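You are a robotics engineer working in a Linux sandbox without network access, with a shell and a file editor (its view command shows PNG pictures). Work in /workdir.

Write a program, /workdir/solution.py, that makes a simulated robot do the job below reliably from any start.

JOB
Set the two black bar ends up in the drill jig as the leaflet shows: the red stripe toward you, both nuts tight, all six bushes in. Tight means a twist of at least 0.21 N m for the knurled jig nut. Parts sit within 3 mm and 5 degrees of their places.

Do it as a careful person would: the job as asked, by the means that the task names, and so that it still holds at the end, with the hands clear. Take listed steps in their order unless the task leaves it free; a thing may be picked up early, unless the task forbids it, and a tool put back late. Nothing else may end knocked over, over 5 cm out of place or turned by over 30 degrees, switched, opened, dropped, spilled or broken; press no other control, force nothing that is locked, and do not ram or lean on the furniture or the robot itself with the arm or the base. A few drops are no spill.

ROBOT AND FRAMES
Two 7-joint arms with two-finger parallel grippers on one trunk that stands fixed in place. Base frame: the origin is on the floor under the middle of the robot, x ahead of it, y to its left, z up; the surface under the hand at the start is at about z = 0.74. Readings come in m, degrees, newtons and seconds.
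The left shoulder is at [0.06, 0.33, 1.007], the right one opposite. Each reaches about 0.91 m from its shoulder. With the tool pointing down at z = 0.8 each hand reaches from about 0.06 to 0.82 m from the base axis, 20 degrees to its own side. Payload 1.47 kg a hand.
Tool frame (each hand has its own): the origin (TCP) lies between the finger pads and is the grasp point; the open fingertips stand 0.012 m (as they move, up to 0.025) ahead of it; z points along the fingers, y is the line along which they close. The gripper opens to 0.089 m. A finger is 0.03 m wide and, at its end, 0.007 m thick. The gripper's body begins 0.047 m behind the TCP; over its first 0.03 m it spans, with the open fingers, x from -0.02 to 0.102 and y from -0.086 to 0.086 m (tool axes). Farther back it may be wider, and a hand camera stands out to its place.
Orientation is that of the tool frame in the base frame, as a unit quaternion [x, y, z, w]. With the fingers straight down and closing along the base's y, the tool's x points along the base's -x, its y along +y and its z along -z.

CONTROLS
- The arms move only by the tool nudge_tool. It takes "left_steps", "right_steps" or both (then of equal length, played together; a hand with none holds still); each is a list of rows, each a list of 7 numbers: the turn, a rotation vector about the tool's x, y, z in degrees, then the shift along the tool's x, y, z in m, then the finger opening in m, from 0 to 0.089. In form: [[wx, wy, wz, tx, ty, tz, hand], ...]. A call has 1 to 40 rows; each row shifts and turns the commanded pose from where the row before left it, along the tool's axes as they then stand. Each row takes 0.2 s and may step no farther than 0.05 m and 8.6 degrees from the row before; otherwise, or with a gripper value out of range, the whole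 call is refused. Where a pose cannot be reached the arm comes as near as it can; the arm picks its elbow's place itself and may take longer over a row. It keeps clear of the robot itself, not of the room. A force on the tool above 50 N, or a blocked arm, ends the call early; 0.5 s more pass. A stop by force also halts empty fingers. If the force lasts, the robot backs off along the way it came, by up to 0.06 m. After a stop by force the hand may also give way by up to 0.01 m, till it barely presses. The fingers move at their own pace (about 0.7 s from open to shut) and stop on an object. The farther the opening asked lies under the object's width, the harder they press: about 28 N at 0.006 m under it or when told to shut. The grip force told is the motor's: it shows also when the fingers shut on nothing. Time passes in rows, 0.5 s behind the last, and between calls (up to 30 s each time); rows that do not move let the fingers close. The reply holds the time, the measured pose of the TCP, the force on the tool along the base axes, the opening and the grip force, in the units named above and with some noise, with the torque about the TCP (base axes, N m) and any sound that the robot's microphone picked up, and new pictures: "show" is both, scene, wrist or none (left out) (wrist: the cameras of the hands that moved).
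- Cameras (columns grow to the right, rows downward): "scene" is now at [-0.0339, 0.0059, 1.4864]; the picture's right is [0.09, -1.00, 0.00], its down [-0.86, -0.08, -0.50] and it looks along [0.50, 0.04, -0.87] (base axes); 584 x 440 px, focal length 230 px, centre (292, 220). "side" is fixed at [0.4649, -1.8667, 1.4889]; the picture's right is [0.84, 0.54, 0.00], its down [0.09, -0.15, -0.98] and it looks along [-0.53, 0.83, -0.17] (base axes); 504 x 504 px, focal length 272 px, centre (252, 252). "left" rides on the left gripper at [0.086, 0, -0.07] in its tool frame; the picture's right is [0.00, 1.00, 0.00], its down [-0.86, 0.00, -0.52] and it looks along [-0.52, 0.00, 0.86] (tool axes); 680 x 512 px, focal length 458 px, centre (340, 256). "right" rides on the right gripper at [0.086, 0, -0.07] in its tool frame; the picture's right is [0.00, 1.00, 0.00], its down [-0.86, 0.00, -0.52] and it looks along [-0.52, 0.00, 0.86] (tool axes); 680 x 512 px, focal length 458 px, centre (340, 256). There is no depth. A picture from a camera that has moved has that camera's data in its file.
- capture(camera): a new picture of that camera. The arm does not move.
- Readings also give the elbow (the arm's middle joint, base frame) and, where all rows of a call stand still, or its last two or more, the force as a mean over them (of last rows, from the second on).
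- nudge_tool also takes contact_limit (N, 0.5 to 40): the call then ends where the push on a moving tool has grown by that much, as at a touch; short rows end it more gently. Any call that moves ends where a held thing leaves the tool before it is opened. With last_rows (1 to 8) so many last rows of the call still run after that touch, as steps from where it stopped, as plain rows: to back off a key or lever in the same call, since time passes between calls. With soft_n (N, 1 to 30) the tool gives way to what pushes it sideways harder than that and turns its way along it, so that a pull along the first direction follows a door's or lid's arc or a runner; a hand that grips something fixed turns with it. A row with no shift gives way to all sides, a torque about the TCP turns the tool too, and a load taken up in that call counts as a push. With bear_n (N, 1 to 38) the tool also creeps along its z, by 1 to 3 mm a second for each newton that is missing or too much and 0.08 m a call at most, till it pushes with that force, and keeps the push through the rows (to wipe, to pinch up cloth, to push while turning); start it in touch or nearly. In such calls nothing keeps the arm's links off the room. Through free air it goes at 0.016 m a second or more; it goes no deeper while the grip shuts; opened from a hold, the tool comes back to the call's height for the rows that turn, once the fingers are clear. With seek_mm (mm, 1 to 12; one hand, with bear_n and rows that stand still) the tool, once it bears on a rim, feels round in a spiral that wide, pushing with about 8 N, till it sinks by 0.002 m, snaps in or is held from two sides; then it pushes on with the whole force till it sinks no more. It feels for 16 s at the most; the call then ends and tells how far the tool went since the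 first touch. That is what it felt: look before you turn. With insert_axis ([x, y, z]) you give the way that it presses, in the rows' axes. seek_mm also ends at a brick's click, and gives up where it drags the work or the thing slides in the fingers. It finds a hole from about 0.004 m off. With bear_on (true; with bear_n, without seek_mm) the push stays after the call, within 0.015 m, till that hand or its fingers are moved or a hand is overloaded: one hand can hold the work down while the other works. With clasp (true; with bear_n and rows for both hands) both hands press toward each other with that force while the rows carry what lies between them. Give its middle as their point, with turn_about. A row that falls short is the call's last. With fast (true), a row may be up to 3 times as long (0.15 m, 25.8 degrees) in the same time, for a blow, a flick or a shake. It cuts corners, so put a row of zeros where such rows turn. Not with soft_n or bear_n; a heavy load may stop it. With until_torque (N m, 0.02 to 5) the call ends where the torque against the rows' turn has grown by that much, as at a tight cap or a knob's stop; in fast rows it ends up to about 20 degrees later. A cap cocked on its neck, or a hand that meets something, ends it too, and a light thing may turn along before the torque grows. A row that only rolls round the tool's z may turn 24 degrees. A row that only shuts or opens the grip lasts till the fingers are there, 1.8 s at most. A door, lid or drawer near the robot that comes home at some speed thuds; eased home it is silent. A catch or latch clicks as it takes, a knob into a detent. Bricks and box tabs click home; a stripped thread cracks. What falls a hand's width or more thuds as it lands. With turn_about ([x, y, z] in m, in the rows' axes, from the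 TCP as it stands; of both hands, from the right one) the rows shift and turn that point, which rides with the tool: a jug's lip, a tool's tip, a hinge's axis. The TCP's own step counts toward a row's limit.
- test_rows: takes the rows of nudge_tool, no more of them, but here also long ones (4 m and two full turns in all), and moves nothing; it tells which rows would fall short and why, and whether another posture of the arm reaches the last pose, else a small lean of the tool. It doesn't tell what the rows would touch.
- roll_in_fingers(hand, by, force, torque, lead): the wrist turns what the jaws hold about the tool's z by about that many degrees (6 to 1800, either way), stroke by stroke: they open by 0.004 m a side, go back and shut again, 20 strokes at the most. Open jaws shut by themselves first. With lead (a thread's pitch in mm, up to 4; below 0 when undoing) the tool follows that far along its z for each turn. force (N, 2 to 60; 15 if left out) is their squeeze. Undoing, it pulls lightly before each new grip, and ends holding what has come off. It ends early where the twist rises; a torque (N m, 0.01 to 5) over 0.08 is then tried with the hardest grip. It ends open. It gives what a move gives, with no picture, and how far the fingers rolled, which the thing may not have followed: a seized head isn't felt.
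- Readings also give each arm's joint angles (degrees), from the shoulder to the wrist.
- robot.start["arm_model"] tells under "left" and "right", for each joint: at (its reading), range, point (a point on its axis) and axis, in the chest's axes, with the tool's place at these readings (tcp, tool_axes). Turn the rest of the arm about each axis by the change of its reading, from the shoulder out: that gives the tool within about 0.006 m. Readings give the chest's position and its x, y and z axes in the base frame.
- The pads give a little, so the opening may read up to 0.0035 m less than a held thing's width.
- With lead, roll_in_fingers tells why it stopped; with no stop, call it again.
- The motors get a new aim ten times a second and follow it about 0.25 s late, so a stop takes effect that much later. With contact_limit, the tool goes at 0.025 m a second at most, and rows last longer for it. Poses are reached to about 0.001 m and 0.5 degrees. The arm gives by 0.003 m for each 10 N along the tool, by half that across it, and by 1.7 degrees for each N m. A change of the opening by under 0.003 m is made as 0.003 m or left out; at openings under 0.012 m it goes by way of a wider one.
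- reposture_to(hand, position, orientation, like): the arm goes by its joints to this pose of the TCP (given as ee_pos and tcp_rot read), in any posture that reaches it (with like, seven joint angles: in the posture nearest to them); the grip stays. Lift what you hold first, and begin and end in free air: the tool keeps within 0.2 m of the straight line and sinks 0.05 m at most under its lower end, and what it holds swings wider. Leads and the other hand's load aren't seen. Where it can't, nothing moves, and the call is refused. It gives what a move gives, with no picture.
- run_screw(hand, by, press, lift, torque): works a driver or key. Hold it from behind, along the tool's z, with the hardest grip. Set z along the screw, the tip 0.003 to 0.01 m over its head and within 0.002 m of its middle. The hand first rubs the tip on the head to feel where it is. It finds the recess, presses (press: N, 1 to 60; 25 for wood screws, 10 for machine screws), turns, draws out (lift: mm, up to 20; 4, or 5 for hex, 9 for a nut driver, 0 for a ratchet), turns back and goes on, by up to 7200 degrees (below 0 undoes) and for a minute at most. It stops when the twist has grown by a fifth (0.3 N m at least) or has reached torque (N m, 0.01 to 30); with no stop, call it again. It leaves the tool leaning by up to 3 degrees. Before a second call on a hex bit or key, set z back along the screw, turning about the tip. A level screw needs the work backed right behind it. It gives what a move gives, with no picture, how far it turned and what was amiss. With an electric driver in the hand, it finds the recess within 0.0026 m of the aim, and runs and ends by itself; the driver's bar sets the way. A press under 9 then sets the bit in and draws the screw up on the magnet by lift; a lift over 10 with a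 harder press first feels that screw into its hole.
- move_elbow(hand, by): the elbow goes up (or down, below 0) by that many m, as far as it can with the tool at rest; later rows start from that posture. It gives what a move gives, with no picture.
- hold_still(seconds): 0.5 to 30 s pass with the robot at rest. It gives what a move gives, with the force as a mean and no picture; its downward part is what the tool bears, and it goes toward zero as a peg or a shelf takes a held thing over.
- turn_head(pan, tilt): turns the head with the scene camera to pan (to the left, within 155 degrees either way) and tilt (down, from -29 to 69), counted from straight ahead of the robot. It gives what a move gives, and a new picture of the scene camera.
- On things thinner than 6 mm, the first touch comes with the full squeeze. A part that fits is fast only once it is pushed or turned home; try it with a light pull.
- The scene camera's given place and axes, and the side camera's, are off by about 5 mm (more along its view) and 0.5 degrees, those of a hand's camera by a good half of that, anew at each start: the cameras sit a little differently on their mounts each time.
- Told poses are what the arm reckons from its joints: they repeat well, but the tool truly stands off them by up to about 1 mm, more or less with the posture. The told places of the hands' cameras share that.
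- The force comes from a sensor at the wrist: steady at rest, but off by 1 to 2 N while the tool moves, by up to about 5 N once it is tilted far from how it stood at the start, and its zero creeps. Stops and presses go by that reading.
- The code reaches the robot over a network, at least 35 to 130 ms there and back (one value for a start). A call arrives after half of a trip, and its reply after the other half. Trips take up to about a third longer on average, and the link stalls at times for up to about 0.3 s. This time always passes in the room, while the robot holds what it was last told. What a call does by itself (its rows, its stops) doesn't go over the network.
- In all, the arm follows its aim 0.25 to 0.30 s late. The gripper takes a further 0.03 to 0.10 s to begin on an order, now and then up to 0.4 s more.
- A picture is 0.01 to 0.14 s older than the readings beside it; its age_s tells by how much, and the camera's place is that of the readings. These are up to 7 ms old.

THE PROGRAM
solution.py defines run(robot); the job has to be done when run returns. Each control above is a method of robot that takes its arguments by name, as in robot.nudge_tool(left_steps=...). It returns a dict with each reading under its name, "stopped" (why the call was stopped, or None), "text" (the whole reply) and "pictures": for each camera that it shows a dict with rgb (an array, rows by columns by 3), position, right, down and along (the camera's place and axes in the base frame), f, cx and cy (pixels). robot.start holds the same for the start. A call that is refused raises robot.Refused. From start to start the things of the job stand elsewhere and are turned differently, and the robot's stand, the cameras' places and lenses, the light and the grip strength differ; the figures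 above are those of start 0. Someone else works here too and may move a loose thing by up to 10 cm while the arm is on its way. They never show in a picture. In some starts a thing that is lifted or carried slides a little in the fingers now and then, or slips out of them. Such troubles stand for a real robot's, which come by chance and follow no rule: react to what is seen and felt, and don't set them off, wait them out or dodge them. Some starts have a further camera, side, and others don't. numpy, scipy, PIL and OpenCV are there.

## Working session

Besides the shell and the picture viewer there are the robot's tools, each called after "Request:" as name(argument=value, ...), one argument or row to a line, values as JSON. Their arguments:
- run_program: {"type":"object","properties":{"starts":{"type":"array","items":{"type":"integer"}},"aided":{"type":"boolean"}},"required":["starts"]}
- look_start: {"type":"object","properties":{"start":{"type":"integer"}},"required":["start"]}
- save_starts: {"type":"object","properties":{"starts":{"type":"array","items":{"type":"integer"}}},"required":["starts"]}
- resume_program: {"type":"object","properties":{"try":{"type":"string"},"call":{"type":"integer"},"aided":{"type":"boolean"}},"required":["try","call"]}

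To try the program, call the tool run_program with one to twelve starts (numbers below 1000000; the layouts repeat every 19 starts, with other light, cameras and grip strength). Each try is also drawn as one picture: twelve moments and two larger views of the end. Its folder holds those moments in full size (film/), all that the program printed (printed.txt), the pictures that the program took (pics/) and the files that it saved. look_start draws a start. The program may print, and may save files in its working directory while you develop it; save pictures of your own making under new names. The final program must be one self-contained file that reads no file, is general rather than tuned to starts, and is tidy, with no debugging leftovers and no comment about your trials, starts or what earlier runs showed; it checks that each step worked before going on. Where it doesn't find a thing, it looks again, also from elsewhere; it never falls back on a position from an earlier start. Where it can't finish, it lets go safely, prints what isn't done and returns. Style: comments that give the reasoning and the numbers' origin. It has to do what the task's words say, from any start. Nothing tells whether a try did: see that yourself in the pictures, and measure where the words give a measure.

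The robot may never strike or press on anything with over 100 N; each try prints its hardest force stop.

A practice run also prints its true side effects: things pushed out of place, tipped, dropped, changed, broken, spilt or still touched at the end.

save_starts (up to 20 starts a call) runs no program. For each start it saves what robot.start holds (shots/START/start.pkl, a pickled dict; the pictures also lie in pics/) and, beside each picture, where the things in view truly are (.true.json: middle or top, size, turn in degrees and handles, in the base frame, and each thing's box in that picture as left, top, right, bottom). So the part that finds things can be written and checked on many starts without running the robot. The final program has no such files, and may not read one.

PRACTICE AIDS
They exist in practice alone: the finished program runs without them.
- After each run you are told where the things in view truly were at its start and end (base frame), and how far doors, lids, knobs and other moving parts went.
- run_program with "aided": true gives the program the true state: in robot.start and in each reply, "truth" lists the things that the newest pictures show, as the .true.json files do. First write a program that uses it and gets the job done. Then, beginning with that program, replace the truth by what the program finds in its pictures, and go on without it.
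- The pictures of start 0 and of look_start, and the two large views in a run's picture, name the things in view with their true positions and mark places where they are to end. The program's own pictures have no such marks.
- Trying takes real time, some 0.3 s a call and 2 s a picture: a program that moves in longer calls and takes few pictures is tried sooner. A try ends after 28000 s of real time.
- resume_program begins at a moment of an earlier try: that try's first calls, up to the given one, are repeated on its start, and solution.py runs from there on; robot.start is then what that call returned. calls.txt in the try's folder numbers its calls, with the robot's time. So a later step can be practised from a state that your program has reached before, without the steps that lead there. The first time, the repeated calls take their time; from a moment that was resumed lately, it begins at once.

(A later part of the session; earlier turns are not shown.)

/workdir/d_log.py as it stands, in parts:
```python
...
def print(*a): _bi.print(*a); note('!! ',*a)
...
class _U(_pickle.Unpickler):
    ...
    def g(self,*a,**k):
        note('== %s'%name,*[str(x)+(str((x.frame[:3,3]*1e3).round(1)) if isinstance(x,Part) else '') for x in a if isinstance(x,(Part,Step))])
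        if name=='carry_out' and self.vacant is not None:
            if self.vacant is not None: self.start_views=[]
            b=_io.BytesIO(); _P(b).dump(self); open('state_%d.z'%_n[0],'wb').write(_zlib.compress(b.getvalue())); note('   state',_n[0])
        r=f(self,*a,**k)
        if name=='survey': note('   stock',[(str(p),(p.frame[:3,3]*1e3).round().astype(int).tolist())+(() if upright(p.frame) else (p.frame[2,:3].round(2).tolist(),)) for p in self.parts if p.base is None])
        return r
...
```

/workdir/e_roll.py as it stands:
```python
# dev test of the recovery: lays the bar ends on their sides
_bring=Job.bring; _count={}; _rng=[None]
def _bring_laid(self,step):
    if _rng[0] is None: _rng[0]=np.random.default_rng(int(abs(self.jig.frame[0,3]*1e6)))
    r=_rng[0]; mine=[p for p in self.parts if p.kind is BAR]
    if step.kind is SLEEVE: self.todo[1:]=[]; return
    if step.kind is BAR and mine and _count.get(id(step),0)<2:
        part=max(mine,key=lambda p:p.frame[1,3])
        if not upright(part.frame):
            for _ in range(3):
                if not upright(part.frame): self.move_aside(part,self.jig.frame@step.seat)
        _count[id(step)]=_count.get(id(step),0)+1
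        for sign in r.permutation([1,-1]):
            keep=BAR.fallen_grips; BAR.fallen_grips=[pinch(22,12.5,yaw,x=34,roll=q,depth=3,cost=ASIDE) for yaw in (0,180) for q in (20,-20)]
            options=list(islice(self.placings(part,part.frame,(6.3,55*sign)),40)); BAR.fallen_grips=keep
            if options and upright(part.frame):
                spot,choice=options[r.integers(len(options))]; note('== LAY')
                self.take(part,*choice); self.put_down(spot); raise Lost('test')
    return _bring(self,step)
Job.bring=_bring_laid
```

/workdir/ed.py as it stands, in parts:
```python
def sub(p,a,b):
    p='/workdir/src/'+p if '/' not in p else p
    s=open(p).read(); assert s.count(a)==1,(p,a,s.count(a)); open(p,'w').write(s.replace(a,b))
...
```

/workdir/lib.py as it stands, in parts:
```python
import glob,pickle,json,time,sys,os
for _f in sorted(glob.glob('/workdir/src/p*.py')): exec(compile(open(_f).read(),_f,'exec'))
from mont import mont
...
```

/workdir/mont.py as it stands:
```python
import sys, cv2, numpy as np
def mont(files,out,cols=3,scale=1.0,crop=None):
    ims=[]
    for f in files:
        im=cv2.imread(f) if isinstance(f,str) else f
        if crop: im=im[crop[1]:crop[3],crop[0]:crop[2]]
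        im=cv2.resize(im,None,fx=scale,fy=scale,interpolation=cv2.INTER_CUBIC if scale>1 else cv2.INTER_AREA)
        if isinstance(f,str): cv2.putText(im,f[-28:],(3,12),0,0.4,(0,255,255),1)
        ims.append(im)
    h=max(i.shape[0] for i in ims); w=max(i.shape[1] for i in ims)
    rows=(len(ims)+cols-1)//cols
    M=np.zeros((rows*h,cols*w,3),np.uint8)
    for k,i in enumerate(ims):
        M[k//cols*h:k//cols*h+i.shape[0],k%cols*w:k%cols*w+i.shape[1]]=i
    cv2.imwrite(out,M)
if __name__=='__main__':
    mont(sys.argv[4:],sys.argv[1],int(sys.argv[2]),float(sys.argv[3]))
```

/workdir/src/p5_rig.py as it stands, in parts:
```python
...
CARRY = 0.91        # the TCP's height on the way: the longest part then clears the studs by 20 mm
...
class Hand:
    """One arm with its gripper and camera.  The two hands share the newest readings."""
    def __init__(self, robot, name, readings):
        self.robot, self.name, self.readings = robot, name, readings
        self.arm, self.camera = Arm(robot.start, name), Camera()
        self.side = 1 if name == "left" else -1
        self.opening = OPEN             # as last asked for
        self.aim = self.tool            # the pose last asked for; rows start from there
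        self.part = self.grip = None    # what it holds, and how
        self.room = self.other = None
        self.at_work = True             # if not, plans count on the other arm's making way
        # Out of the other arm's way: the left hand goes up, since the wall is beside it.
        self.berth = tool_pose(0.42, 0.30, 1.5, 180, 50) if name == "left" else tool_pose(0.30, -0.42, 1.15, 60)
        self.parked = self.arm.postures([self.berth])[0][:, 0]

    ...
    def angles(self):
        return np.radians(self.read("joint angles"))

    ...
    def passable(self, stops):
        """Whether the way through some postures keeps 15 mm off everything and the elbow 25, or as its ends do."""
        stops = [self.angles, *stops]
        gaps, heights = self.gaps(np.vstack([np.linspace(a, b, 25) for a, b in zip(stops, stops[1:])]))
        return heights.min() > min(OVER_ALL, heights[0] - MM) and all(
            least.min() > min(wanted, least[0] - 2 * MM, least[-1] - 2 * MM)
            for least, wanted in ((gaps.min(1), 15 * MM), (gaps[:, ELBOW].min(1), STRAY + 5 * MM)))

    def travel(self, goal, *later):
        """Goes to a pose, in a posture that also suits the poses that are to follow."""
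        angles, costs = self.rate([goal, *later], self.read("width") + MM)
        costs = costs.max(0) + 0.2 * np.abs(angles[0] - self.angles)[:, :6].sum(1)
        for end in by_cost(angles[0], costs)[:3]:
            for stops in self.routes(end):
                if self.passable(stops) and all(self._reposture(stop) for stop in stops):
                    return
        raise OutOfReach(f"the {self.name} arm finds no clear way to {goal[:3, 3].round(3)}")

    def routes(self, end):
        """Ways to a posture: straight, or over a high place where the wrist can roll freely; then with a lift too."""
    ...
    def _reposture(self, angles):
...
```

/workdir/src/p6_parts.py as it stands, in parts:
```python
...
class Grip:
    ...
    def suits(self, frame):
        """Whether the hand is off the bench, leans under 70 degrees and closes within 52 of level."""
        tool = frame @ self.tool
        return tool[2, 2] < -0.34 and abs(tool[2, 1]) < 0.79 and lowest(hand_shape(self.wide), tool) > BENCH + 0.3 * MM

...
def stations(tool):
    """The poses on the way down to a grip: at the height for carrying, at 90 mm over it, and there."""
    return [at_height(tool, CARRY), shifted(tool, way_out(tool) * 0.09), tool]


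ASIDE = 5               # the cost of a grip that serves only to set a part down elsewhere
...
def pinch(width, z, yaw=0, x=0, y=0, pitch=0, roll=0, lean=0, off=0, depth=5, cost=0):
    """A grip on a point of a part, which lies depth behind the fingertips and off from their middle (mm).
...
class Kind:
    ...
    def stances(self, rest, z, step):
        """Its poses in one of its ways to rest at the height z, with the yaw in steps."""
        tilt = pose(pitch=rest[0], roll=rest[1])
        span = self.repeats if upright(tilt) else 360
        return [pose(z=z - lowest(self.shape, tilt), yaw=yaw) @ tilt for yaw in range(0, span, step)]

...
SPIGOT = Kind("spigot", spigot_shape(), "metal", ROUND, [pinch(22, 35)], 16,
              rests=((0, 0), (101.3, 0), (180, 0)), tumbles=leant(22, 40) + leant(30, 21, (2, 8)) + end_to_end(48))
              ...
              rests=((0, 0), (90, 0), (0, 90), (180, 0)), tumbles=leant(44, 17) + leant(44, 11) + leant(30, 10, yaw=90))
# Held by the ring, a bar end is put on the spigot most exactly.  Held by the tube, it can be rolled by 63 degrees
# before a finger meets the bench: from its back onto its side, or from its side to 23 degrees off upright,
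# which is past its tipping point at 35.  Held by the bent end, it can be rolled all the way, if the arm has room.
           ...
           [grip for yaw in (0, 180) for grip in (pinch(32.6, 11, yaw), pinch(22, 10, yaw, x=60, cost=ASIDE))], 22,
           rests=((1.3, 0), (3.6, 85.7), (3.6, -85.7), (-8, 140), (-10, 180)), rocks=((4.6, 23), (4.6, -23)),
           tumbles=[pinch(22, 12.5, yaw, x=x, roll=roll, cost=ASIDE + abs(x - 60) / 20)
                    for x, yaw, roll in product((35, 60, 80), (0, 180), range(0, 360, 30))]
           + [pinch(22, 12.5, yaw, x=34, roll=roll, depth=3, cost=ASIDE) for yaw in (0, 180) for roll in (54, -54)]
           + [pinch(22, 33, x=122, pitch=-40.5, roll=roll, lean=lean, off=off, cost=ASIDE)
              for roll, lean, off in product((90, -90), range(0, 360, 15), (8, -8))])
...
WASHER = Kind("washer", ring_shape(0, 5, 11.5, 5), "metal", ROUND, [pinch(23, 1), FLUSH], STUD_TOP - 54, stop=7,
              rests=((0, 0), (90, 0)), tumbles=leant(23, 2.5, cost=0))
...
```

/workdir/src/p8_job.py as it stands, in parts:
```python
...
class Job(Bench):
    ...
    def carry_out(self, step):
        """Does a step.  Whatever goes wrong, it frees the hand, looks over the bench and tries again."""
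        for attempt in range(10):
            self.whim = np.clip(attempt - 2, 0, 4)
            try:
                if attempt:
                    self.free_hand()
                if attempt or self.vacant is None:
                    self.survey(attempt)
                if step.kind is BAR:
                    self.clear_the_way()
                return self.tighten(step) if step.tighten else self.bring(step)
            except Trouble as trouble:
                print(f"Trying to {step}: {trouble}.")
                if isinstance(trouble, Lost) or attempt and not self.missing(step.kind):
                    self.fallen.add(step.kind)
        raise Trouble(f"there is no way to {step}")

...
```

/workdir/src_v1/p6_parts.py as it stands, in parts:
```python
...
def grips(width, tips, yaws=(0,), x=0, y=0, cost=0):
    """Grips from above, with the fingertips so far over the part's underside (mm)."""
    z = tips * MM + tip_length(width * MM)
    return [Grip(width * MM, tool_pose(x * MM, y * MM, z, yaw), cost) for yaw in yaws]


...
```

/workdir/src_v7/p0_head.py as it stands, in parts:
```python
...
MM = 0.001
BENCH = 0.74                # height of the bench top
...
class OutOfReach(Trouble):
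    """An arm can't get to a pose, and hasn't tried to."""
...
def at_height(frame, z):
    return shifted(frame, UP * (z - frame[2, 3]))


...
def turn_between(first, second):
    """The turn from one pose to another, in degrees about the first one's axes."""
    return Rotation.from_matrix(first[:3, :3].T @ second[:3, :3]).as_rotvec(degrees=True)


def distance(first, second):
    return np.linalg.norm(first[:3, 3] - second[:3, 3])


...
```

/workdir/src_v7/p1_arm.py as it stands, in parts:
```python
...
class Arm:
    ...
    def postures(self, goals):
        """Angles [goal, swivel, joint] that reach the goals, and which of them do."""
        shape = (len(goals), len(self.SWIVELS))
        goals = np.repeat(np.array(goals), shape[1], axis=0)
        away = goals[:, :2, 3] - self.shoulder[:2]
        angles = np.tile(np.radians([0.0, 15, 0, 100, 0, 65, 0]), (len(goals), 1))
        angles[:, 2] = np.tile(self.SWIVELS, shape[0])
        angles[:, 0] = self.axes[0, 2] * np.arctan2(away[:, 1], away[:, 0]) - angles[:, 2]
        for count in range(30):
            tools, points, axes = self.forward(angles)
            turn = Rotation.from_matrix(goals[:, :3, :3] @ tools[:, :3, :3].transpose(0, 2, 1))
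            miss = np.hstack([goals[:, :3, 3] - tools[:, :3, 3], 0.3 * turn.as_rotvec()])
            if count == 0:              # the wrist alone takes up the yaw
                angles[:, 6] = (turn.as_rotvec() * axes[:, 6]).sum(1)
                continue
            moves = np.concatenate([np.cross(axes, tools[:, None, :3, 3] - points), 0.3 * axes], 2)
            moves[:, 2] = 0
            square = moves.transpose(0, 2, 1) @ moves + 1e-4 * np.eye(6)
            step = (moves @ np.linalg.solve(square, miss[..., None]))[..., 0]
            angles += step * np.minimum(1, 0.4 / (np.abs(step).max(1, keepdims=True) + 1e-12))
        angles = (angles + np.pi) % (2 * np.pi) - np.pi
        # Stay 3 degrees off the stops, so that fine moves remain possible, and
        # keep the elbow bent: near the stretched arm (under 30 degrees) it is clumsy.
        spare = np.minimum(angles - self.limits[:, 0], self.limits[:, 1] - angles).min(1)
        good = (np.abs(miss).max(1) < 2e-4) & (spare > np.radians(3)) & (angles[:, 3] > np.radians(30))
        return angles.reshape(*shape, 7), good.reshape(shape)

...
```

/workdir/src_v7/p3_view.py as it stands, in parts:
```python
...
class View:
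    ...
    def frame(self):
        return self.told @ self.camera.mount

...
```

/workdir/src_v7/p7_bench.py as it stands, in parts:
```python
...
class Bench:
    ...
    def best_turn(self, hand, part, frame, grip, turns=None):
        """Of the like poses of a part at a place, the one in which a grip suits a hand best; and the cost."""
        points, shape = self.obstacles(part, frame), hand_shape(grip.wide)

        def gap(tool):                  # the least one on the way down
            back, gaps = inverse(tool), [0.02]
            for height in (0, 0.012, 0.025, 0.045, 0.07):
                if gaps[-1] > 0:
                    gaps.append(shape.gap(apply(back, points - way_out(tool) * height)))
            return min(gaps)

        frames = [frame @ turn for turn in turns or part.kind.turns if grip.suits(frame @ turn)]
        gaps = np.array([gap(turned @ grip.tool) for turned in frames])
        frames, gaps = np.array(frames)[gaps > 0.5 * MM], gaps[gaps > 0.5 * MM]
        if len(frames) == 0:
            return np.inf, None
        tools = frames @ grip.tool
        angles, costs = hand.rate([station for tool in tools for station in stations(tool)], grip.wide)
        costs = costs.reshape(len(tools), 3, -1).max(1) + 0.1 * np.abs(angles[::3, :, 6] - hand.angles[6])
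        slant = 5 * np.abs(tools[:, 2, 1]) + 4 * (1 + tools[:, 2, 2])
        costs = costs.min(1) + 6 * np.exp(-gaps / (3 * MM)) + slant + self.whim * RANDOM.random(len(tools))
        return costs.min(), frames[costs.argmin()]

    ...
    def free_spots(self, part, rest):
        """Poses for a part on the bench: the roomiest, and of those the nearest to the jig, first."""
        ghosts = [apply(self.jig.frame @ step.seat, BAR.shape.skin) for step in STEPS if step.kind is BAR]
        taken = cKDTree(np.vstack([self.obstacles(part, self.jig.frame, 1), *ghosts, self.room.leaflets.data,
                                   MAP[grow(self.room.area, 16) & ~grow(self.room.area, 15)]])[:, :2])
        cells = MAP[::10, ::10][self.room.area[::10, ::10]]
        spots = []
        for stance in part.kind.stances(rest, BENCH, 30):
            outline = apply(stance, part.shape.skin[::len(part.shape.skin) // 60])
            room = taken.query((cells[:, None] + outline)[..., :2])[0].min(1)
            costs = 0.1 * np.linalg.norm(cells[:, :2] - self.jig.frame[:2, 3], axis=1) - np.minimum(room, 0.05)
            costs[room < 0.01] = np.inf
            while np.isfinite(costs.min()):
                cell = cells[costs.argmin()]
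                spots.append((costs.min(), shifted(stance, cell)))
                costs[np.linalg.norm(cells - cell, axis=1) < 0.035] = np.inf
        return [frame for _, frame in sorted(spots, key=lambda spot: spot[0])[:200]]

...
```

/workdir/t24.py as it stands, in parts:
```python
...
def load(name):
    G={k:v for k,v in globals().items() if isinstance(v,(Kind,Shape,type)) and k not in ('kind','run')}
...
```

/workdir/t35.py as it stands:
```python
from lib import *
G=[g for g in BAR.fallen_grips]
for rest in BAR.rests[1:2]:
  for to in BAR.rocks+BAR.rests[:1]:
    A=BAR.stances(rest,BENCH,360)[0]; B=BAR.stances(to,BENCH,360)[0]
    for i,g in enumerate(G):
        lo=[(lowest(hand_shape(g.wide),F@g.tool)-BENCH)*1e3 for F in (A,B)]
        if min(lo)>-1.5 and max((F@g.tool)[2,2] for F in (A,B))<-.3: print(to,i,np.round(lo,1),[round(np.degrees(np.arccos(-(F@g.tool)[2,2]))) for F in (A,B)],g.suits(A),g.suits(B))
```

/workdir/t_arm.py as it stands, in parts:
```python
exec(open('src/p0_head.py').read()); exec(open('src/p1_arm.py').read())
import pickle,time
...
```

```bash
cd /workdir && cp -r src src_v7b && cat ed.py && python3 - <<'E'
from ed import *
sub('src/p1_arm.py','''        # Stay 3 degrees off the stops, so that fine moves remain possible, and
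        # keep the elbow bent: near the stretched arm (under 30 degrees) it is clumsy.
        spare = np.minimum(angles - self.limits[:, 0], self.limits[:, 1] - angles).min(1)
        good = (np.abs(miss).max(1) < 2e-4) & (spare > np.radians(3)) & (angles[:, 3] > np.radians(30))
''','''        # Stay 3 degrees off the stops, so that fine moves remain possible.  With the elbow
        # bent by under 30 degrees the arm is clumsy, and by over 163 it comes too near to itself.
        spare = np.degrees(np.minimum(angles - self.limits[:, 0], self.limits[:, 1] - angles).min(1))
        bend = np.degrees(angles[:, 3])
        good = (np.abs(miss).max(1) < 2e-4) & (spare > 3) & (bend > 30) & (bend < 163)
''')
sub('src/p5_rig.py','''        self.room = self.other = None
''','''        self.room = self.other = None
        self.missed = []                # the poses to which it has found no way lately
''')
sub('src/p5_rig.py','''            for stops in self.routes(end):
                if self.passable(stops) and all(self._reposture(stop) for stop in stops):
                    return
        raise OutOfReach(f"the {self.name} arm finds no clear way to {goal[:3, 3].round(3)}")
''','''            for stops in islice(filter(self.passable, self.routes(end)), 5):    # the robot may refuse some
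                if all(self._reposture(stop) for stop in stops):
                    return
        self.missed.append(goal)
        raise OutOfReach(f"the {self.name} arm finds no clear way to {goal[:3, 3].round(3)}")

    def has_missed(self, goal):
        return any(distance(goal, other) < 0.02 and np.linalg.norm(turn_between(goal, other)) < 10
                   for other in self.missed)
''')
sub('src/p7_bench.py','''        frames = [frame @ turn for turn in turns or part.kind.turns if grip.suits(frame @ turn)]
''','''        frames = [turned for turned in frame @ np.array(turns or part.kind.turns)
                  if grip.suits(turned) and not hand.has_missed(at_height(turned @ grip.tool, CARRY))]
''')
sub('src/p7_bench.py','''        for stance in part.kind.stances(rest, BENCH, 30):
''','''        # Where it is left to rock upright, the lower finger may brush the bench as it opens.
        for stance in part.kind.stances(rest, BENCH + 2.5 * MM * (rest in part.kind.rocks), 30):
''')
sub('src/p8_job.py','''        for attempt in range(10):
''','''        self.left.missed, self.right.missed = [], []
        for attempt in range(10):
''')
sub('src/p6_parts.py','''Held by the tube, it can be rolled by 63 degrees
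# before a finger meets the bench: from its back onto its side, or from its side to 23 degrees off upright,''','''Held by the tube, it can be rolled by 60 degrees
# before a finger meets the bench: from its back onto its side, or from its side to 25 degrees off upright,''')
sub('src/p6_parts.py','rocks=((4.6, 23), (4.6, -23))','rocks=((4.6, 25), (4.6, -25))')
sub('src/p6_parts.py','''product((35, 60, 80), (0, 180), range(0, 360, 30))]
           + [pinch(22, 12.5, yaw, x=34, roll=roll, depth=3, cost=ASIDE) for yaw in (0, 180) for roll in (54, -54)]
''','''product((34, 60, 80), (0, 180), range(0, 360, 30))]
''')
E
export OPENBLAS_NUM_THREADS=1; sed -i 's/B=BAR.stances(to,BENCH,360)/B=BAR.stances(to,BENCH+.0025*(to in BAR.rocks),360)/' t35.py; python3 t35.py | head -20; cat t29.py t33.py
```

```text
def sub(p,a,b):
    p='/workdir/src/'+p if '/' not in p else p
    s=open(p).read(); assert s.count(a)==1,(p,a,s.count(a)); open(p,'w').write(s.replace(a,b))
def cut(p,a,b,new):
    p='/workdir/src/'+p if '/' not in p else p
    s=open(p).read(); i=s.index(a); j=s.index(b,i) if b else len(s); open(p,'w').write(s[:i]+new+s[j:])
(4.6, 25) 10 [0.5 0.6] [26, 35] True True
(4.6, 25) 14 [0.5 0.6] [26, 35] True True
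(4.6, 25) 34 [-1.1 -1.5] [26, 35] False False
(4.6, 25) 38 [-1.1 -1.5] [26, 35] False False
(4.6, 25) 80 [1.3 5. ] [30, 51] True True
(4.6, 25) 82 [2.6 1.8] [16, 57] True True
(4.6, 25) 85 [4.2 2.2] [6, 65] True True
(4.6, 25) 95 [4.2 1. ] [6, 65] True True
(4.6, 25) 98 [2.6 1.8] [16, 57] True True
(4.6, 25) 100 [1.3 5. ] [30, 51] True True
(4.6, 25) 102 [0.7 8.7] [45, 48] True True
(4.6, 25) 104 [0.5 9.7] [60, 48] True True
(1.3, 0) 104 [0.5 4.1] [60, 57] True True
# bar ends lying on their side anywhere
from t26 import *
import t26
def case2(n):
    rng=np.random.default_rng(n); L=n%19; job=load(f'L{L}_bar'); job.line=''; job.clear_the_way(); job.line=''
    if rng.random()<.5: job.bring(job.todo[0]); del job.todo[0]
    part=max((p for p in job.parts if p.kind is BAR),key=lambda p:p.frame[1,3]); F0=part.frame; mid=BAR.shape.skin.mean(0)
    O=job.obstacles(part,job.jig.frame,1); pts=cKDTree(O[O[:,2]<BENCH+.035][:,:2])
    for _ in range(5000):
        rest=BAR.rests[rng.integers(1,3)]; a=rng.uniform(0,6.3); c=apply(F0,mid)+rng.uniform(0,.12)*np.r_[np.cos(a),np.sin(a),0]
        F=pose(yaw=rng.uniform(0,360))@BAR.stances(rest,BENCH,360)[0]; F=shifted(F,(c-apply(F,mid))*(1,1,0)); sk=apply(F,BAR.shape.skin)
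        ij=((sk-MAP[0,0])[:,:2]/CELL).round().astype(int)
        if (ij>=0).all() and (ij<job.room.area.shape).all() and job.room.area[ij[:,0],ij[:,1]].all() and pts.query(sk[:,:2])[0].min()>.002: break
    part.frame=F
    for o in job.parts:
        if o.kind is BAR and o is not part: o.kind=Kind('x',o.shape,'metal',360,[],0)
    job.line=''; job.about='%d L%d %s (%d,%d) yaw %d gap %.0f'%(n,L,rest,*(part.skin.mean(0)[:2]*1e3),yaw_of(F),pts.query(part.skin[:,:2])[0].min()*1e3)
    return job,part
t26.case=case2
if __name__=='__main__':
    a=sys.argv[1:]
    for n in (range(*map(int,a[0].split(':'))) if ':' in a[0] else map(int,a)): trial(n)
# all layouts, planner only, from saved states
from t24 import *
for L in range(*map(int,sys.argv[1].split(':'))):
    t0=time.time(); job=load(f'L{L}_spi'); job.line='L%d wall %.0f: '%(L,job.room.wall*1e3)
    n=[]
    for a in (0,2,3):
        spots = ((job.room.wall - 0.2, 90), (0.08, 90), (-0.05, -90), (0.2, -90)); k=0
        for y,yaw in spots:
            try: job.left.travel(tool_pose({0:.47,2:.6,3:.33}[a],y,1.08,yaw,10)); k+=1
            except OutOfReach: pass
        n.append(k)
    play(job); job.hand.park()
    print(n,job.line.replace(':l0','').replace(':l1','').replace(':l3',''),'%.0fs'%(time.time()-t0),flush=True)
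```

```bash
cd /workdir && export OPENBLAS_NUM_THREADS=1 && cat >> lib.py <<'E'
def _setstate(self,d): self.__dict__.update(d); self.__dict__.setdefault('missed',[])
Hand.__setstate__=_setstate
E
cat t26.py; (python3 t33.py 0:19 > o1.txt 2>&1 &) ; timeout 560 python3 t29.py 0:60 > o2.txt 2>&1; cut -c1-170 o1.txt; wc -l o2.txt; grep -v -c "ok" o2.txt; head -5 o2.txt | cut -c1-200
```

```text
# Monte Carlo of the planner: case n -> a moved or dropped part
from t24 import *
KINDS=(SPIGOT,SADDLE,BAR,SLEEVE,PLATE,WASHER,NUT,SMALL,MIDDLE,LARGE)
def case(n):
    rng=np.random.default_rng(n); moved=n%3==0
    kind=rng.choice([SADDLE,BAR,BAR,SLEEVE,PLATE,PLATE,NUT]) if moved else rng.choice(KINDS); L=rng.integers(19)
    job=load(f'L{L}_{kind.name[:3]}'); job.line=''
    if kind is BAR: job.clear_the_way()
    if kind is not PLATE and rng.random()<.5: job.bring(job.todo[0]); del job.todo[0]
    part=max((p for p in job.parts if p.kind is kind),key=lambda p:p.frame[1,3]); F0=part.frame
    O=job.obstacles(part,job.jig.frame,1); O=O[O[:,2]<BENCH+.035]
    pts=cKDTree(O[:,:2]); solids=[t for t in job.known if t is not part]; mid=kind.shape.skin.mean(0)
    seat=((job.plate if kind in BUSHES else job.jig).frame@job.todo[0].seat)[:3,3]
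    for _ in range(5000):
        if moved:
            rest=kind.rests[rng.integers(1,3)] if kind is BAR and rng.random()<.4 else kind.rests[0]
            a=rng.uniform(0,6.3); c=apply(F0,mid)+rng.uniform(.04,.1)*np.r_[np.cos(a),np.sin(a),0]; yaw=yaw_of(F0)+rng.uniform(-15,15); least=.008
        else:
            rest=kind.rests[0] if kind in (PLATE,WASHER) else kind.rests[min(1,len(kind.rests)-1)] if rng.random()<.4 else kind.rests[rng.integers(min(4,len(kind.rests)))]
            if kind is BAR and rest[1]>100: rest=kind.rests[2]
            c=apply(F0,mid); c=c+(seat-c)*rng.uniform(0,1)**2+rng.normal(size=3)*(.02 if kind in (PLATE,BAR,SADDLE) else .045); yaw=yaw_of(F0)+rng.normal()*25 if kind is PLATE else rng.uniform(0,360); least=.001
        F=pose(yaw=yaw)@kind.stances(rest,BENCH,360)[0]; F=shifted(F,(c-apply(F,mid))*(1,1,0)); sk=apply(F,kind.shape.skin)
        ij=((sk-MAP[0,0])[:,:2]/CELL).round().astype(int)
        if (ij>=0).all() and (ij<job.room.area.shape).all() and job.room.area[ij[:,0],ij[:,1]].all() and pts.query(sk[:,:2])[0].min()>least and min(t.outside(sk[::5]).min() for t in solids)>0: break
    else: return None
    if not moved and kind.repeats<=90 and not upright(F) and abs(F[2,2])<.5 and rng.random()<.4:   # rolls on till it meets something
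        way=np.cross(F[:3,2],UP)*rng.choice([-1,1]); way=unit(way)
        for s in range(1,80):
            if pts.query((sk+way*s*MM)[:,:2])[0].min()<.001: F=shifted(F,way*(s-1)*MM); break
    part.base=None; part.frame=F
    for o in job.parts:
        if o.kind is kind and o is not part: o.kind=Kind('x',o.shape,'metal',360,[],0)
    job.line=''; job.about='%d L%d %s %s %s (%d,%d) gap %.0f'%(n,L,'moved' if moved else 'fell',kind.name,rest,*(part.skin.mean(0)[:2]*1e3),pts.query(part.skin[:,:2])[0].min()*1e3)
    return job,part
def trial(n):
    if isinstance(n,str):
        job=load(n[1:]); job.line=''; job.about=n; kind=job.todo[0].kind; part=max((p for p in job.parts if p.kind is kind),key=lambda p:p.frame[1,3]); c=job,part
    else: c=case(n)
    if not c: return
    job,part=c; t0=time.time(); errs=[]
    for attempt in range(1,5):
        try:
            job.whim=max(attempt-2,0)
            if job.hand.part: job.hand.let_go(None)
            job.bring(job.todo[0]); res='ok'; break
        except Trouble as e:
            errs.append(str(e)[-24:]); res='FAIL'
            if 'no hand' in str(e): break
    print(job.about,res,job.line,errs or '','%.0fs'%(time.time()-t0),flush=True)
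if __name__=='__main__':
    a=sys.argv[1:]
    for n in (range(*map(int,a[0].split(':'))) if ':' in a[0] else [x if x[0]=='s' else int(x) for x in a]): trial(n)
[4, 3, 4] L0 wall 549:  spi:r0 spi sad sad bri>(500,460) bar:l2 bar:l2 sle:r0 sle bri:l6 was:r0 was nut:lL35>(340,100 side) nut:lL14>(460,280) nut nut T T T sma:r5 sma:r5
[4, 3, 4] L1 wall 551:  spi:r0 spi:r0 sad:r0 sad:r0 bar:l2 bar:l2 sle sle bri1 was:r0 was:r0 nut:r0 nut T T T sma:r5 sma:r5 mid:r3 mid:r3 lar:r3 lar:r3 27s
[4, 3, 4] L2 wall 601:  spi:lL35>(680,260 side) spi:lL56>(660,320) spi spi sad sad bar:l2 bar:l2 sle sle bri:l6 nip:l w23 lean0 cost-3.0 drag(0,60) [the washer was hemmed
[4, 3, 4] L3 wall 551:  spi:r0 spi:r0 sad sad bar:l2 bar:l2 sle sle bri:l6 was:r0 was:r0 nut nut T T T sma:l5 sma:l5 mid mid lar lar 27s
[4, 3, 4] L4 wall 551:  spi:r0 spi:r0 sad sad sle>(580,220) bar:l2 bar:l2 sle sle bri:l9 was:r0 was nut nut T T T sma:r5 sma:r5 mid:r3 mid:r3 lar:r3 lar:r3 30s
[4, 3, 4] L5 wall 499:  spi:r0 spi sad sad bar:l2 bar:l2 sle sle bri:l9 was:r0 was nut nut T T T sma:r5 sma:r5 mid:r3 mid:r3 lar:r3 lar:r3 26s
[4, 3, 4] L6 wall 499:  spi spi sad sad nut>(600,240) bar bar:l2 sle sle bri1 was was nut nut:r0 T T T sma:r4 sma:r4 mid:r3 mid:r3 lar:r3 lar:r3 30s
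[4, 3, 4] L7 wall 501:  spi:r0 spi:r0 sad:rL55>(440,-99 side) sad:rL35>(420,-119) sad:r0 sad bar:l2 bar:l2 sle sle bri was:r0 was nut nut T T T sma:r5 sma:r5 mid:r3 mid:r
60 o2.txt
0
0 L0 (3.6, -85.7) (477,344) yaw -97 gap 5 ok  bar:lL26>(340,-19) bar:l2  4s
1 L1 (3.6, -85.7) (578,441) yaw -166 gap 37 ok  bar:lL26>(460,280) bar:l2  4s
2 L2 (3.6, 85.7) (542,-78) yaw -143 gap 64 ok  bar:lL6>(620,320) bar:l0  3s
3 L3 (3.6, 85.7) (487,-103) yaw 57 gap 4 ok  bar:rL26>(480,280) bar:l0  2s
4 L4 (3.6, -85.7) (522,368) yaw -141 gap 88 ok  bar:lL26>(460,280) bar:l2  4s
```

```bash
cd /workdir && export OPENBLAS_NUM_THREADS=1 && timeout 560 python3 t29.py 60:130 >> o2.txt 2>&1; sed -n '9,19p' o1.txt | cut -c1-190; grep -c "lar" o1.txt; wc -l o2.txt; grep -v " ok " o2.txt | cut -c1-200; grep "\[" o2.txt | cut -c1-200
```

```text
[4, 3, 4] L8 wall 601:  spi spi sad sad bar:l2 bar:l2 sle sle bri was was nut nut T T T sma sma mid mid lar lar 28s
[4, 3, 4] L9 wall 551:  spi:r0 spi:r0 sad sad bar:l2 bar sle sle bri:l8 was:r0 was:r0 nut nut T T T sma:r5 sma:r5 mid:r3 mid:r3 lar:r3 lar:r3 28s
[4, 3, 4] L10 wall 555:  spi spi sad sad bar:l2 bar:l2 sle sle bri:l6 was:r0 was:r0 nut nut T T T sma:l5 sma:l5 mid mid lar lar 32s
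[4, 3, 4] L11 wall 501:  spi:r0 spi:r0 sad sad bar:l2 bar:r0 sle sle bri:l6 was:r0 was:r0 nut:r0 nut:r0 T T T sma:r4 sma:r4 mid:r3 mid:r3 lar:r3 lar:r3 29s
[4, 3, 4] L12 wall 599:  spi:lL35>(400,-59 side) spi:lL56>(600,0) spi spi sad sad sle>(500,320) bar:l2 bar:l2 sle sle bri:l7 [no hand can take the washer] [no hand can take the washer] nut n
[4, 3, 4] L13 wall 501:  spi:r0 spi:r0 sad:r0 sad:r0 nut>(640,160) bar:l2 bar:l2 sle sle:r0 bri:r4 was:r0 was:r0 nut nut T T T sma sma mid mid lar lar 31s
[4, 3, 4] L14 wall 601:  spi:r0 spi:r0 sad sad nut>(340,20) bar:l2 bar:l2 sle sle bri1 was:r1>(320,160) was was nut:lL35>(340,160 side) nut:lL17>(460,-19) nut nut T T T sma:r1 sma:r0 mid:r3 
[4, 3, 4] L15 wall 503:  spi spi sad sad nut>(560,240) bar:l2 bar:l2 sle sle bri:l4 was was nut nut:r0 T T T sma:r5 sma:r4 mid:r3 mid:r3 lar:r3 lar:r3 29s
[4, 3, 4] L16 wall 501:  spi spi sad sad bar:l2 bar:l2 sle sle bri:l2 was was nut nut:r0 T T T sma:r4 sma:r4 mid:r3 mid:r3 lar:r3 lar:r3 26s
[4, 3, 4] L17 wall 551:  spi:r0 spi:r0 sad sad>(440,300) sad nut>(620,-39) bar:l2 bar:l2 sle sle bri:l7 was:r0 was:r0 nut nut T T T sma:r5 sma:r5 mid:r3 mid:r3 lar:r3 lar:r3 33s
18
130 o2.txt
```

```bash
cd /workdir && export OPENBLAS_NUM_THREADS=1 && cat t24.py; sed -i "s#for _f in sorted(glob.glob('/workdir/src/p\*.py'))#for _f in sorted(glob.glob('/workdir/'+os.environ.get('SRC','src')+'/p*.py'))#" lib.py; (SRC=src_v7 python3 t33.py 12:13; SRC=src_v7 python3 t33.py 2:3) > o3.txt & (SRC=src_v7b python3 t33.py 12:13; SRC=src_v7b python3 t33.py 2:3); wait; cat o3.txt; grep -E "L12 |L2 " o1.txt
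```

```text
from t22 import *
from t2 import J,play
def from_pics(run):
    i=int(run.split('start')[1])%19; P=pics(run); job=J(Fake(i)); cams={h.name:h.camera for h in job.hands}
    for c in cams.values(): c.wood=None
    job.V=[mkview(p,cams[p['hand']]) for p in P[:10]]; job.start_views=job.V[:2]; job.V[0].colour; job.V[1].colour
    job.survey(0); job.left.travel(tool_pose(.45,.1,.94,180)); job.P=P; job.cams=cams; return job
def resurvey(job,lo,hi,attempt=1):
    P=[p for p in job.P if lo<=p['n']<=hi]
    job.overview=lambda a:[mkview(p,job.cams[p['hand']]) for p in P if tool(p)[2,3]>1.05]
    job.close_views=lambda spot,h:[mkview(p,job.cams[p['hand']]) for p in P if abs(tool(p)[2,3]-h)<.003 and np.linalg.norm((tool(p)[:3,3]-spot)[:2])<.03][:4]
    job.survey(attempt); del job.overview,job.close_views
def save(job,name):
    j=dict(job.__dict__)
    for k in ('V','P','start_views','cams'): j.pop(k,None)
    G={k:v for k,v in globals().items() if isinstance(v,(Kind,Shape,type)) and k not in ('kind','run')}
    G.update({'step%d'%i:s for i,s in enumerate(STEPS)}); G.update({'shape '+s.kind.name:s.kind.shape for s in STEPS}); ids={id(v):k for k,v in G.items()}
    class Pk(pickle.Pickler):
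        def persistent_id(s,o): return ids.get(id(o))
    os.makedirs('st',exist_ok=True); Pk(open(f'st/{name}.pkl','wb')).dump(j)
def load(name):
    G={k:v for k,v in globals().items() if isinstance(v,(Kind,Shape,type)) and k not in ('kind','run')}
    G.update({'step%d'%i:s for i,s in enumerate(STEPS)}); G.update({'shape '+s.kind.name:s.kind.shape for s in STEPS})
    class U(pickle.Unpickler):
        def persistent_load(s,k): return G[k]
    job=J.__new__(J); job.__dict__.update(U(open(f'st/{name}.pkl','rb')).load()); return job
if __name__=='__main__':
    for run,kind,lo,hi,name in (('019_start62',BAR,219,255,'62a'),('019_start62',BAR,390,424,'62b'),('019_start58',PLATE,247,254,'58'),('019_start69',SMALL,970,985,'69')):
        if name not in sys.argv[1:]: continue
        job=from_pics(run); play(job,kind); job.fallen={kind} if kind is not PLATE else set(); resurvey(job,lo,hi); save(job,name)
        for p in job.parts:
            if p.kind is kind: print(name,p,(p.frame[:3,3]*1e3).round(1),p.frame[2,:3].round(3),'yaw',round(yaw_of(p.frame),1),'low',round(lowest(p.shape,p.frame)*1e3,1))
        job.line=''
        try: job.bring(job.todo[0]); print('ok',job.line)
        except Trouble as e: print('FAIL',e,job.line)
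[4, 3, 4] L12 wall 599:  spi spi sad sad sle>(500,320) bar:l2 bar:l2 sle sle bri:l7 was was nut nut T T T sma:l2 sma mid mid lar lar 42s
[4, 3, 4] L2 wall 601:  spi spi sad sad bar:l2 bar:l2 sle sle bri:l6 was was nut nut T T T sma sma:l4 mid mid lar lar 28s
[4, 3, 4] L2 wall 601:  spi spi sad sad bar:l2 bar:l2 sle sle bri:l6 was was nut nut T T T sma sma:l4 mid mid lar lar 41s
[4, 3, 4] L2 wall 601:  spi:lL35>(680,260 side) spi:lL56>(660,320) spi spi sad sad bar:l2 bar:l2 sle sle bri:l6 nip:l w23 lean0 cost-3.0 drag(0,60) [the washer was hemmed in, and has been dragged out] was nut nut T T T sma:r3>(440,160) sma sma mid:r4>(440,160) mid mid lar lar 60s
[4, 3, 4] L12 wall 599:  spi:lL35>(400,-59 side) spi:lL56>(600,0) spi spi sad sad sle>(500,320) bar:l2 bar:l2 sle sle bri:l7 [no hand can take the washer] [no hand can take the washer] nut nut T T T sma:r4>(380,160) sma sma mid:r3 mid:r1 lar:r2 lar:r2 99sTraceback (most recent call last):
  File "/workdir/t33.py", line 12, in <module>
    play(job); job.hand.park()
    ~~~~^^^^^
  File "/workdir/t2.py", line 58, in play
    if step.kind is BAR: job.clear_the_way()
                         ~~~~~~~~~~~~~~~~~^^
  File "/workdir/src_v7/p8_job.py", line 120, in clear_the_way
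    self.move_aside(part)
    ~~~~~~~~~~~~~~~^^^^^^
  File "/workdir/src_v7/p8_job.py", line 146, in move_aside
    self.put_down(spot)
    ~~~~~~~~~~~~~^^^^^^
  File "/workdir/t2.py", line 39, in put_down
    s.line+='>(%d,%d%s)'%(spot[0,3]*1e3,spot[1,3]*1e3,'' if upright(spot) else ' side'); s.cur.frame=s.cur.kind.settled(s.go(spot))
                                                                                                     ^^^^^^^^^^^^^^^^^^
AttributeError: 'Kind' object has no attribute 'settled'
```

```bash
cd /workdir && export OPENBLAS_NUM_THREADS=1 && sed -i 's/by over 163 it/by over 166 it/; s/(bend < 163)/(bend < 166)/' src/p1_arm.py && (SRC=src_v7b python3 t33.py 0:19 > o3.txt 2>&1 &) ; timeout 575 python3 t33.py 0:19 > o1.txt 2>&1; wc -l o1.txt o3.txt
```

```text
  15 o1.txt
  19 o3.txt
  34 total
```

```bash
cd /workdir && export OPENBLAS_NUM_THREADS=1 && (python3 t26.py 0:150 > o2.txt 2>&1 &) ; python3 t33.py 15:19 >> o1.txt 2>&1; diff <(sed 's/ [0-9]*s$//' o1.txt) <(sed 's/ [0-9]*s$//' o3.txt); timeout 400 python3 t26.py 150:260 > o4.txt 2>&1; wc -l o2.txt o4.txt; cat o2.txt o4.txt | grep -v " ok " | cut -c1-200
```

```text
< truncated: earlier output is in /tmp/bash_jobs.1000/369f15d37251/stdout >
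 mid:r3 lar:r3 lar:r3
< [4, 3, 4] L2 wall 601:  spi spi sad sad bar:l2 bar:l2 sle sle bri:l6 was was nut nut T T T sma:l5 sma mid mid lar lar
< [4, 3, 4] L3 wall 551:  spi:r0 spi:r0 sad sad bar:l2 bar:l2 sle sle bri:l6 was:r0 was:r0 nut nut T T T sma:l5 sma:l5 mid mid lar lar
< [4, 3, 4] L4 wall 551:  spi:r0 spi:r0 sad sad sle>(580,220) bar:l2 bar:l2 sle sle bri:l9 was:r0 was:r0 nut nut T T T sma:r5 sma:r5 mid:r3 mid:r3 lar:r3 lar:r3
< [4, 3, 4] L5 wall 499:  spi:r0 spi:r0 sad:r0 sad:r0 bar:l2 bar:l2 sle sle bri:l9 was:r0 was nut nut T T T sma:l5 sma:l5 mid mid lar lar
---
> [4, 3, 4] L0 wall 549:  spi spi sad sad bri>(500,460) bar:l2 bar:l2 sle sle bri:l6 was:r0 was:r0 nut nut T T T sma sma mid mid lar lar
> [4, 3, 4] L1 wall 551:  spi spi sad sad bar:l2 bar:l2 sle sle bri1 was was nut nut T T T sma:l5 sma mid mid lar lar
> [4, 3, 4] L2 wall 601:  spi spi sad sad bar:l2 bar:l2 sle sle bri:l6 was was nut nut T T T sma sma:l4 mid mid lar lar
> [4, 3, 4] L3 wall 551:  spi spi sad sad bar:l2 bar:l2 sle sle bri:l6 was was nut nut T T T sma:l2 sma:l2 mid:l5 mid:l5 lar:l4 lar:l4
> [4, 3, 4] L4 wall 551:  spi spi sad sad sle>(580,220) bar:l2 bar:l2 sle sle bri:l9 was:r0 was:r0 nut nut T T T sma sma mid mid lar lar
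> [4, 3, 4] L5 wall 499:  spi:r0 spi:r0 sad:r0 sad:r0 bar:l2 bar:l2 sle sle bri:l9 was:r0 was:r0 nut nut T T T sma:l5 sma:l5 mid mid lar lar
8c8
< [4, 3, 4] L7 wall 501:  spi:r0 spi:r0 sad:rL55>(440,-99 side) sad:rL65>(340,-79) sad:r0 sad bar:l2 bar:l2 sle sle bri was:r0 was nut nut T T T sma:r5 sma:r5 mid:r3 mid:r3 lar:r3 lar:r3
---
> [4, 3, 4] L7 wall 501:  spi:r0 spi:r0 sad sad bar:l2 bar:l2 sle sle bri was:r0 was:r0 nut:r0 nut:r0 T T T sma:r1 sma:r0 mid:r3 mid:r3 lar:r3 lar:r3
10c10
< [4, 3, 4] L9 wall 551:  spi:r0 spi:r0 sad sad bar:l2 bar sle sle bri:l8 was:r0 was:r0 nut nut T T T sma:l4 sma:l4 mid mid lar lar
---
> [4, 3, 4] L9 wall 551:  spi spi sad sad bar:l2 bar sle sle bri:l8 was was nut nut T T T sma:l4 sma:l4 mid mid lar lar
12,15c12,15
< [4, 3, 4] L11 wall 501:  spi spi sad sad bar:l2 bar:r0 sle sle bri:l6 was:r0 was:r0 nut:r0 nut:r0 T T T sma:r4 sma:r4 mid:r3 mid:r3 lar:r3 lar:r3
< [4, 3, 4] L12 wall 599:  spi:lL35>(400,-59 side) spi:lL56>(600,0) spi spi sad sad sle>(500,320) bar:l2 bar:l2 sle sle bri:l7 [no hand can take the washer] [no hand can take the washer] nut nut T T T sma:r4>(380,160) sma sma mid:r3 mid:r1 lar:r2 lar:r2
< [4, 3, 4] L13 wall 501:  spi:r0 spi:r0 sad:r0 sad:r0 nut>(640,160) bar:l2 bar:l2 sle sle:r0 bri:r4 was:r0 was:r0 nut nut T T T sma sma mid mid lar lar
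< [4, 3, 4] L14 wall 601:  spi:r0 spi:r0 sad sad nut>(340,20) bar:l2 bar:l2 sle sle bri1 was:r1>(320,160) was was nut:lL35>(340,160 side) nut:lL4>(460,-19) nut nut T T T sma:r1 sma:r0 mid:r3 mid:r3 lar:r3 lar:r3
---
> [4, 3, 4] L11 wall 501:  spi spi sad sad bar:l2 bar:r0 sle sle bri:l6 was was nut nut T T T sma:l5 sma:l5 mid mid lar lar
> [4, 3, 4] L12 wall 599:  spi spi sad sad sle>(500,320) bar:l2 bar:l2 sle sle bri:l7 was was nut nut T T T sma:l2 sma mid mid lar lar
> [4, 3, 4] L13 wall 501:  spi spi sad sad nut>(640,160) bar:l2 bar:l2 sle sle:r0 bri:r4 was:r0 was:r0 nut nut T T T sma sma mid mid lar lar
> [4, 3, 4] L14 wall 601:  spi:r0 spi:r0 sad sad nut>(340,20) bar:l2 bar:l2 sle sle bri1 was:r1>(320,160) was was nut nut T T T sma:l5 sma:l5 mid mid lar lar
18,19c18,19
< [4, 3, 4] L17 wall 551:  spi:r0 spi:r0 sad sad>(440,300) sad nut>(620,-39) bar:l2 bar:l2 sle sle bri:l7 was:r0 was:r0 nut nut T T T sma sma mid mid lar lar
< [4, 3, 4] L18 wall 549:  spi:r0 spi:r0 sad sad nut>(540,280) bar:l2 bar:l2 sle sle bri:l7 was:r0 was:r0 nut:rL25>(380,120 side) nut:rL24>(380,100) nut:r0 nut T T T sma:r5 sma:r5 mid:r3 mid:r3 lar:r3 lar:r3
---
> [4, 3, 4] L17 wall 551:  spi spi sad sad>(440,300) sad nut>(620,-39) bar:l2 bar:l2 sle sle bri:l7 was was nut nut T T T sma:l2 sma:l2 mid:l5 mid:l5 lar:l4 lar:l4
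> [4, 3, 4] L18 wall 549:  spi spi sad sad nut>(540,280) bar:l2 bar:l2 sle sle bri:l7 was was nut nut T T T sma:l2 sma:l2 mid mid lar lar
Still running in the background as job /tmp/bash_jobs.1000/369f15d37251 (pid 5108).
```

```bash
cd /workdir && pkill -f t26.py; export OPENBLAS_NUM_THREADS=1 && cat > t41.py <<'E'
from t24 import *
job=load('L12_spi')
for p in job.parts:
    if p.kind in (SPIGOT,WASHER):
        T=stations(p.frame@p.kind.grips[0].tool); a,g=job.left.arm.postures(T)
        print(p,p.frame[:3,3],np.degrees(a[:,0]).round(),g[:,0])
E
python3 t41.py; grep repos runs/026_start88/calls.txt | head -3 | cut -c1-300
```

```text
spigot [0.2973 0.034  0.7465] [[  51.  -13.    0.  141.   -0.   52. -129.]
 [  51.  -11.    0.  142.   -0.   49. -129.]
 [  51.    1.    0.  147.   -0.   32. -129.]] [ True  True  True]
washer [ 0.2967 -0.021   0.7705] [[  56.   -5.    0.  132.   -0.   53. -125.]
 [  56.   -2.    0.  134.   -0.   48. -125.]
 [  56.    9.    0.  139.   -0.   32. -125.]] [ True  True  True]
washer [0.3015 0.389  0.7705] [[-14. -44.   0. 163.  -0.  61. 166.]
 [-14. -41.   0. 166.  -0.  55. 166.]
 [-14. -23.   0. 173.  -0.  30. 166.]] [ True False False]
spigot [0.3008 0.334  0.7465] [[ -1. -46.   0. 164.  -0.  62. 178.]
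 [ -1. -44.   0. 166.  -0.  58. 178.]
 [ -1. -28.   0. 174.  -0.  34. 178.]] [False False False]
1 5.7 s reposture_to
3 12.6 s reposture_to
5 15.3 s reposture_to
```

```bash
cd /workdir && export OPENBLAS_NUM_THREADS=1 && cp src_v7b/p1_arm.py src/p1_arm.py && (python3 t33.py 0:10 > o1.txt 2>&1 &) ; python3 t33.py 10:19 > o5.txt 2>&1; sleep 45; cat o5.txt >> o1.txt; diff <(sed 's/ [0-9]*s$//' o1.txt) <(sed 's/ [0-9]*s$//' o3.txt) && echo same
```

```text
same
```

```bash
cd /workdir && export OPENBLAS_NUM_THREADS=1 && (timeout 540 python3 t26.py 0:150 > o2.txt 2>&1 &) ; timeout 540 python3 t26.py 150:300 > o4.txt 2>&1; wc -l o2.txt o4.txt; cat o2.txt o4.txt | grep -v " ok " | cut -c1-200
```

```text
   61 o2.txt
   74 o4.txt
  135 total
```

```bash
cd /workdir && awk 'length>120' src/*.py; python3 build.py d_log.py e_roll.py; cat build.py
```

```text
import sys,glob,base64
args=[a for a in sys.argv[1:] if ':' not in a]
parts=sorted(glob.glob('/workdir/src/p*.py'))+args
text='\n\n'.join(open(p).read().strip('\n')+'\n' for p in parts)
for a in sys.argv[1:]:
    if ':' in a:    # RUN:CALL embeds the saved state for resume_program
        d,c=a.split(':'); f=glob.glob(f'/workdir/runs/{d}*/state_{c}.z')[0]
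        text+=f'\n_CALL={c}\n_STATE={base64.b64encode(open(f,"rb").read())!r}\n'
open('/workdir/solution.py','w').write(text)
```

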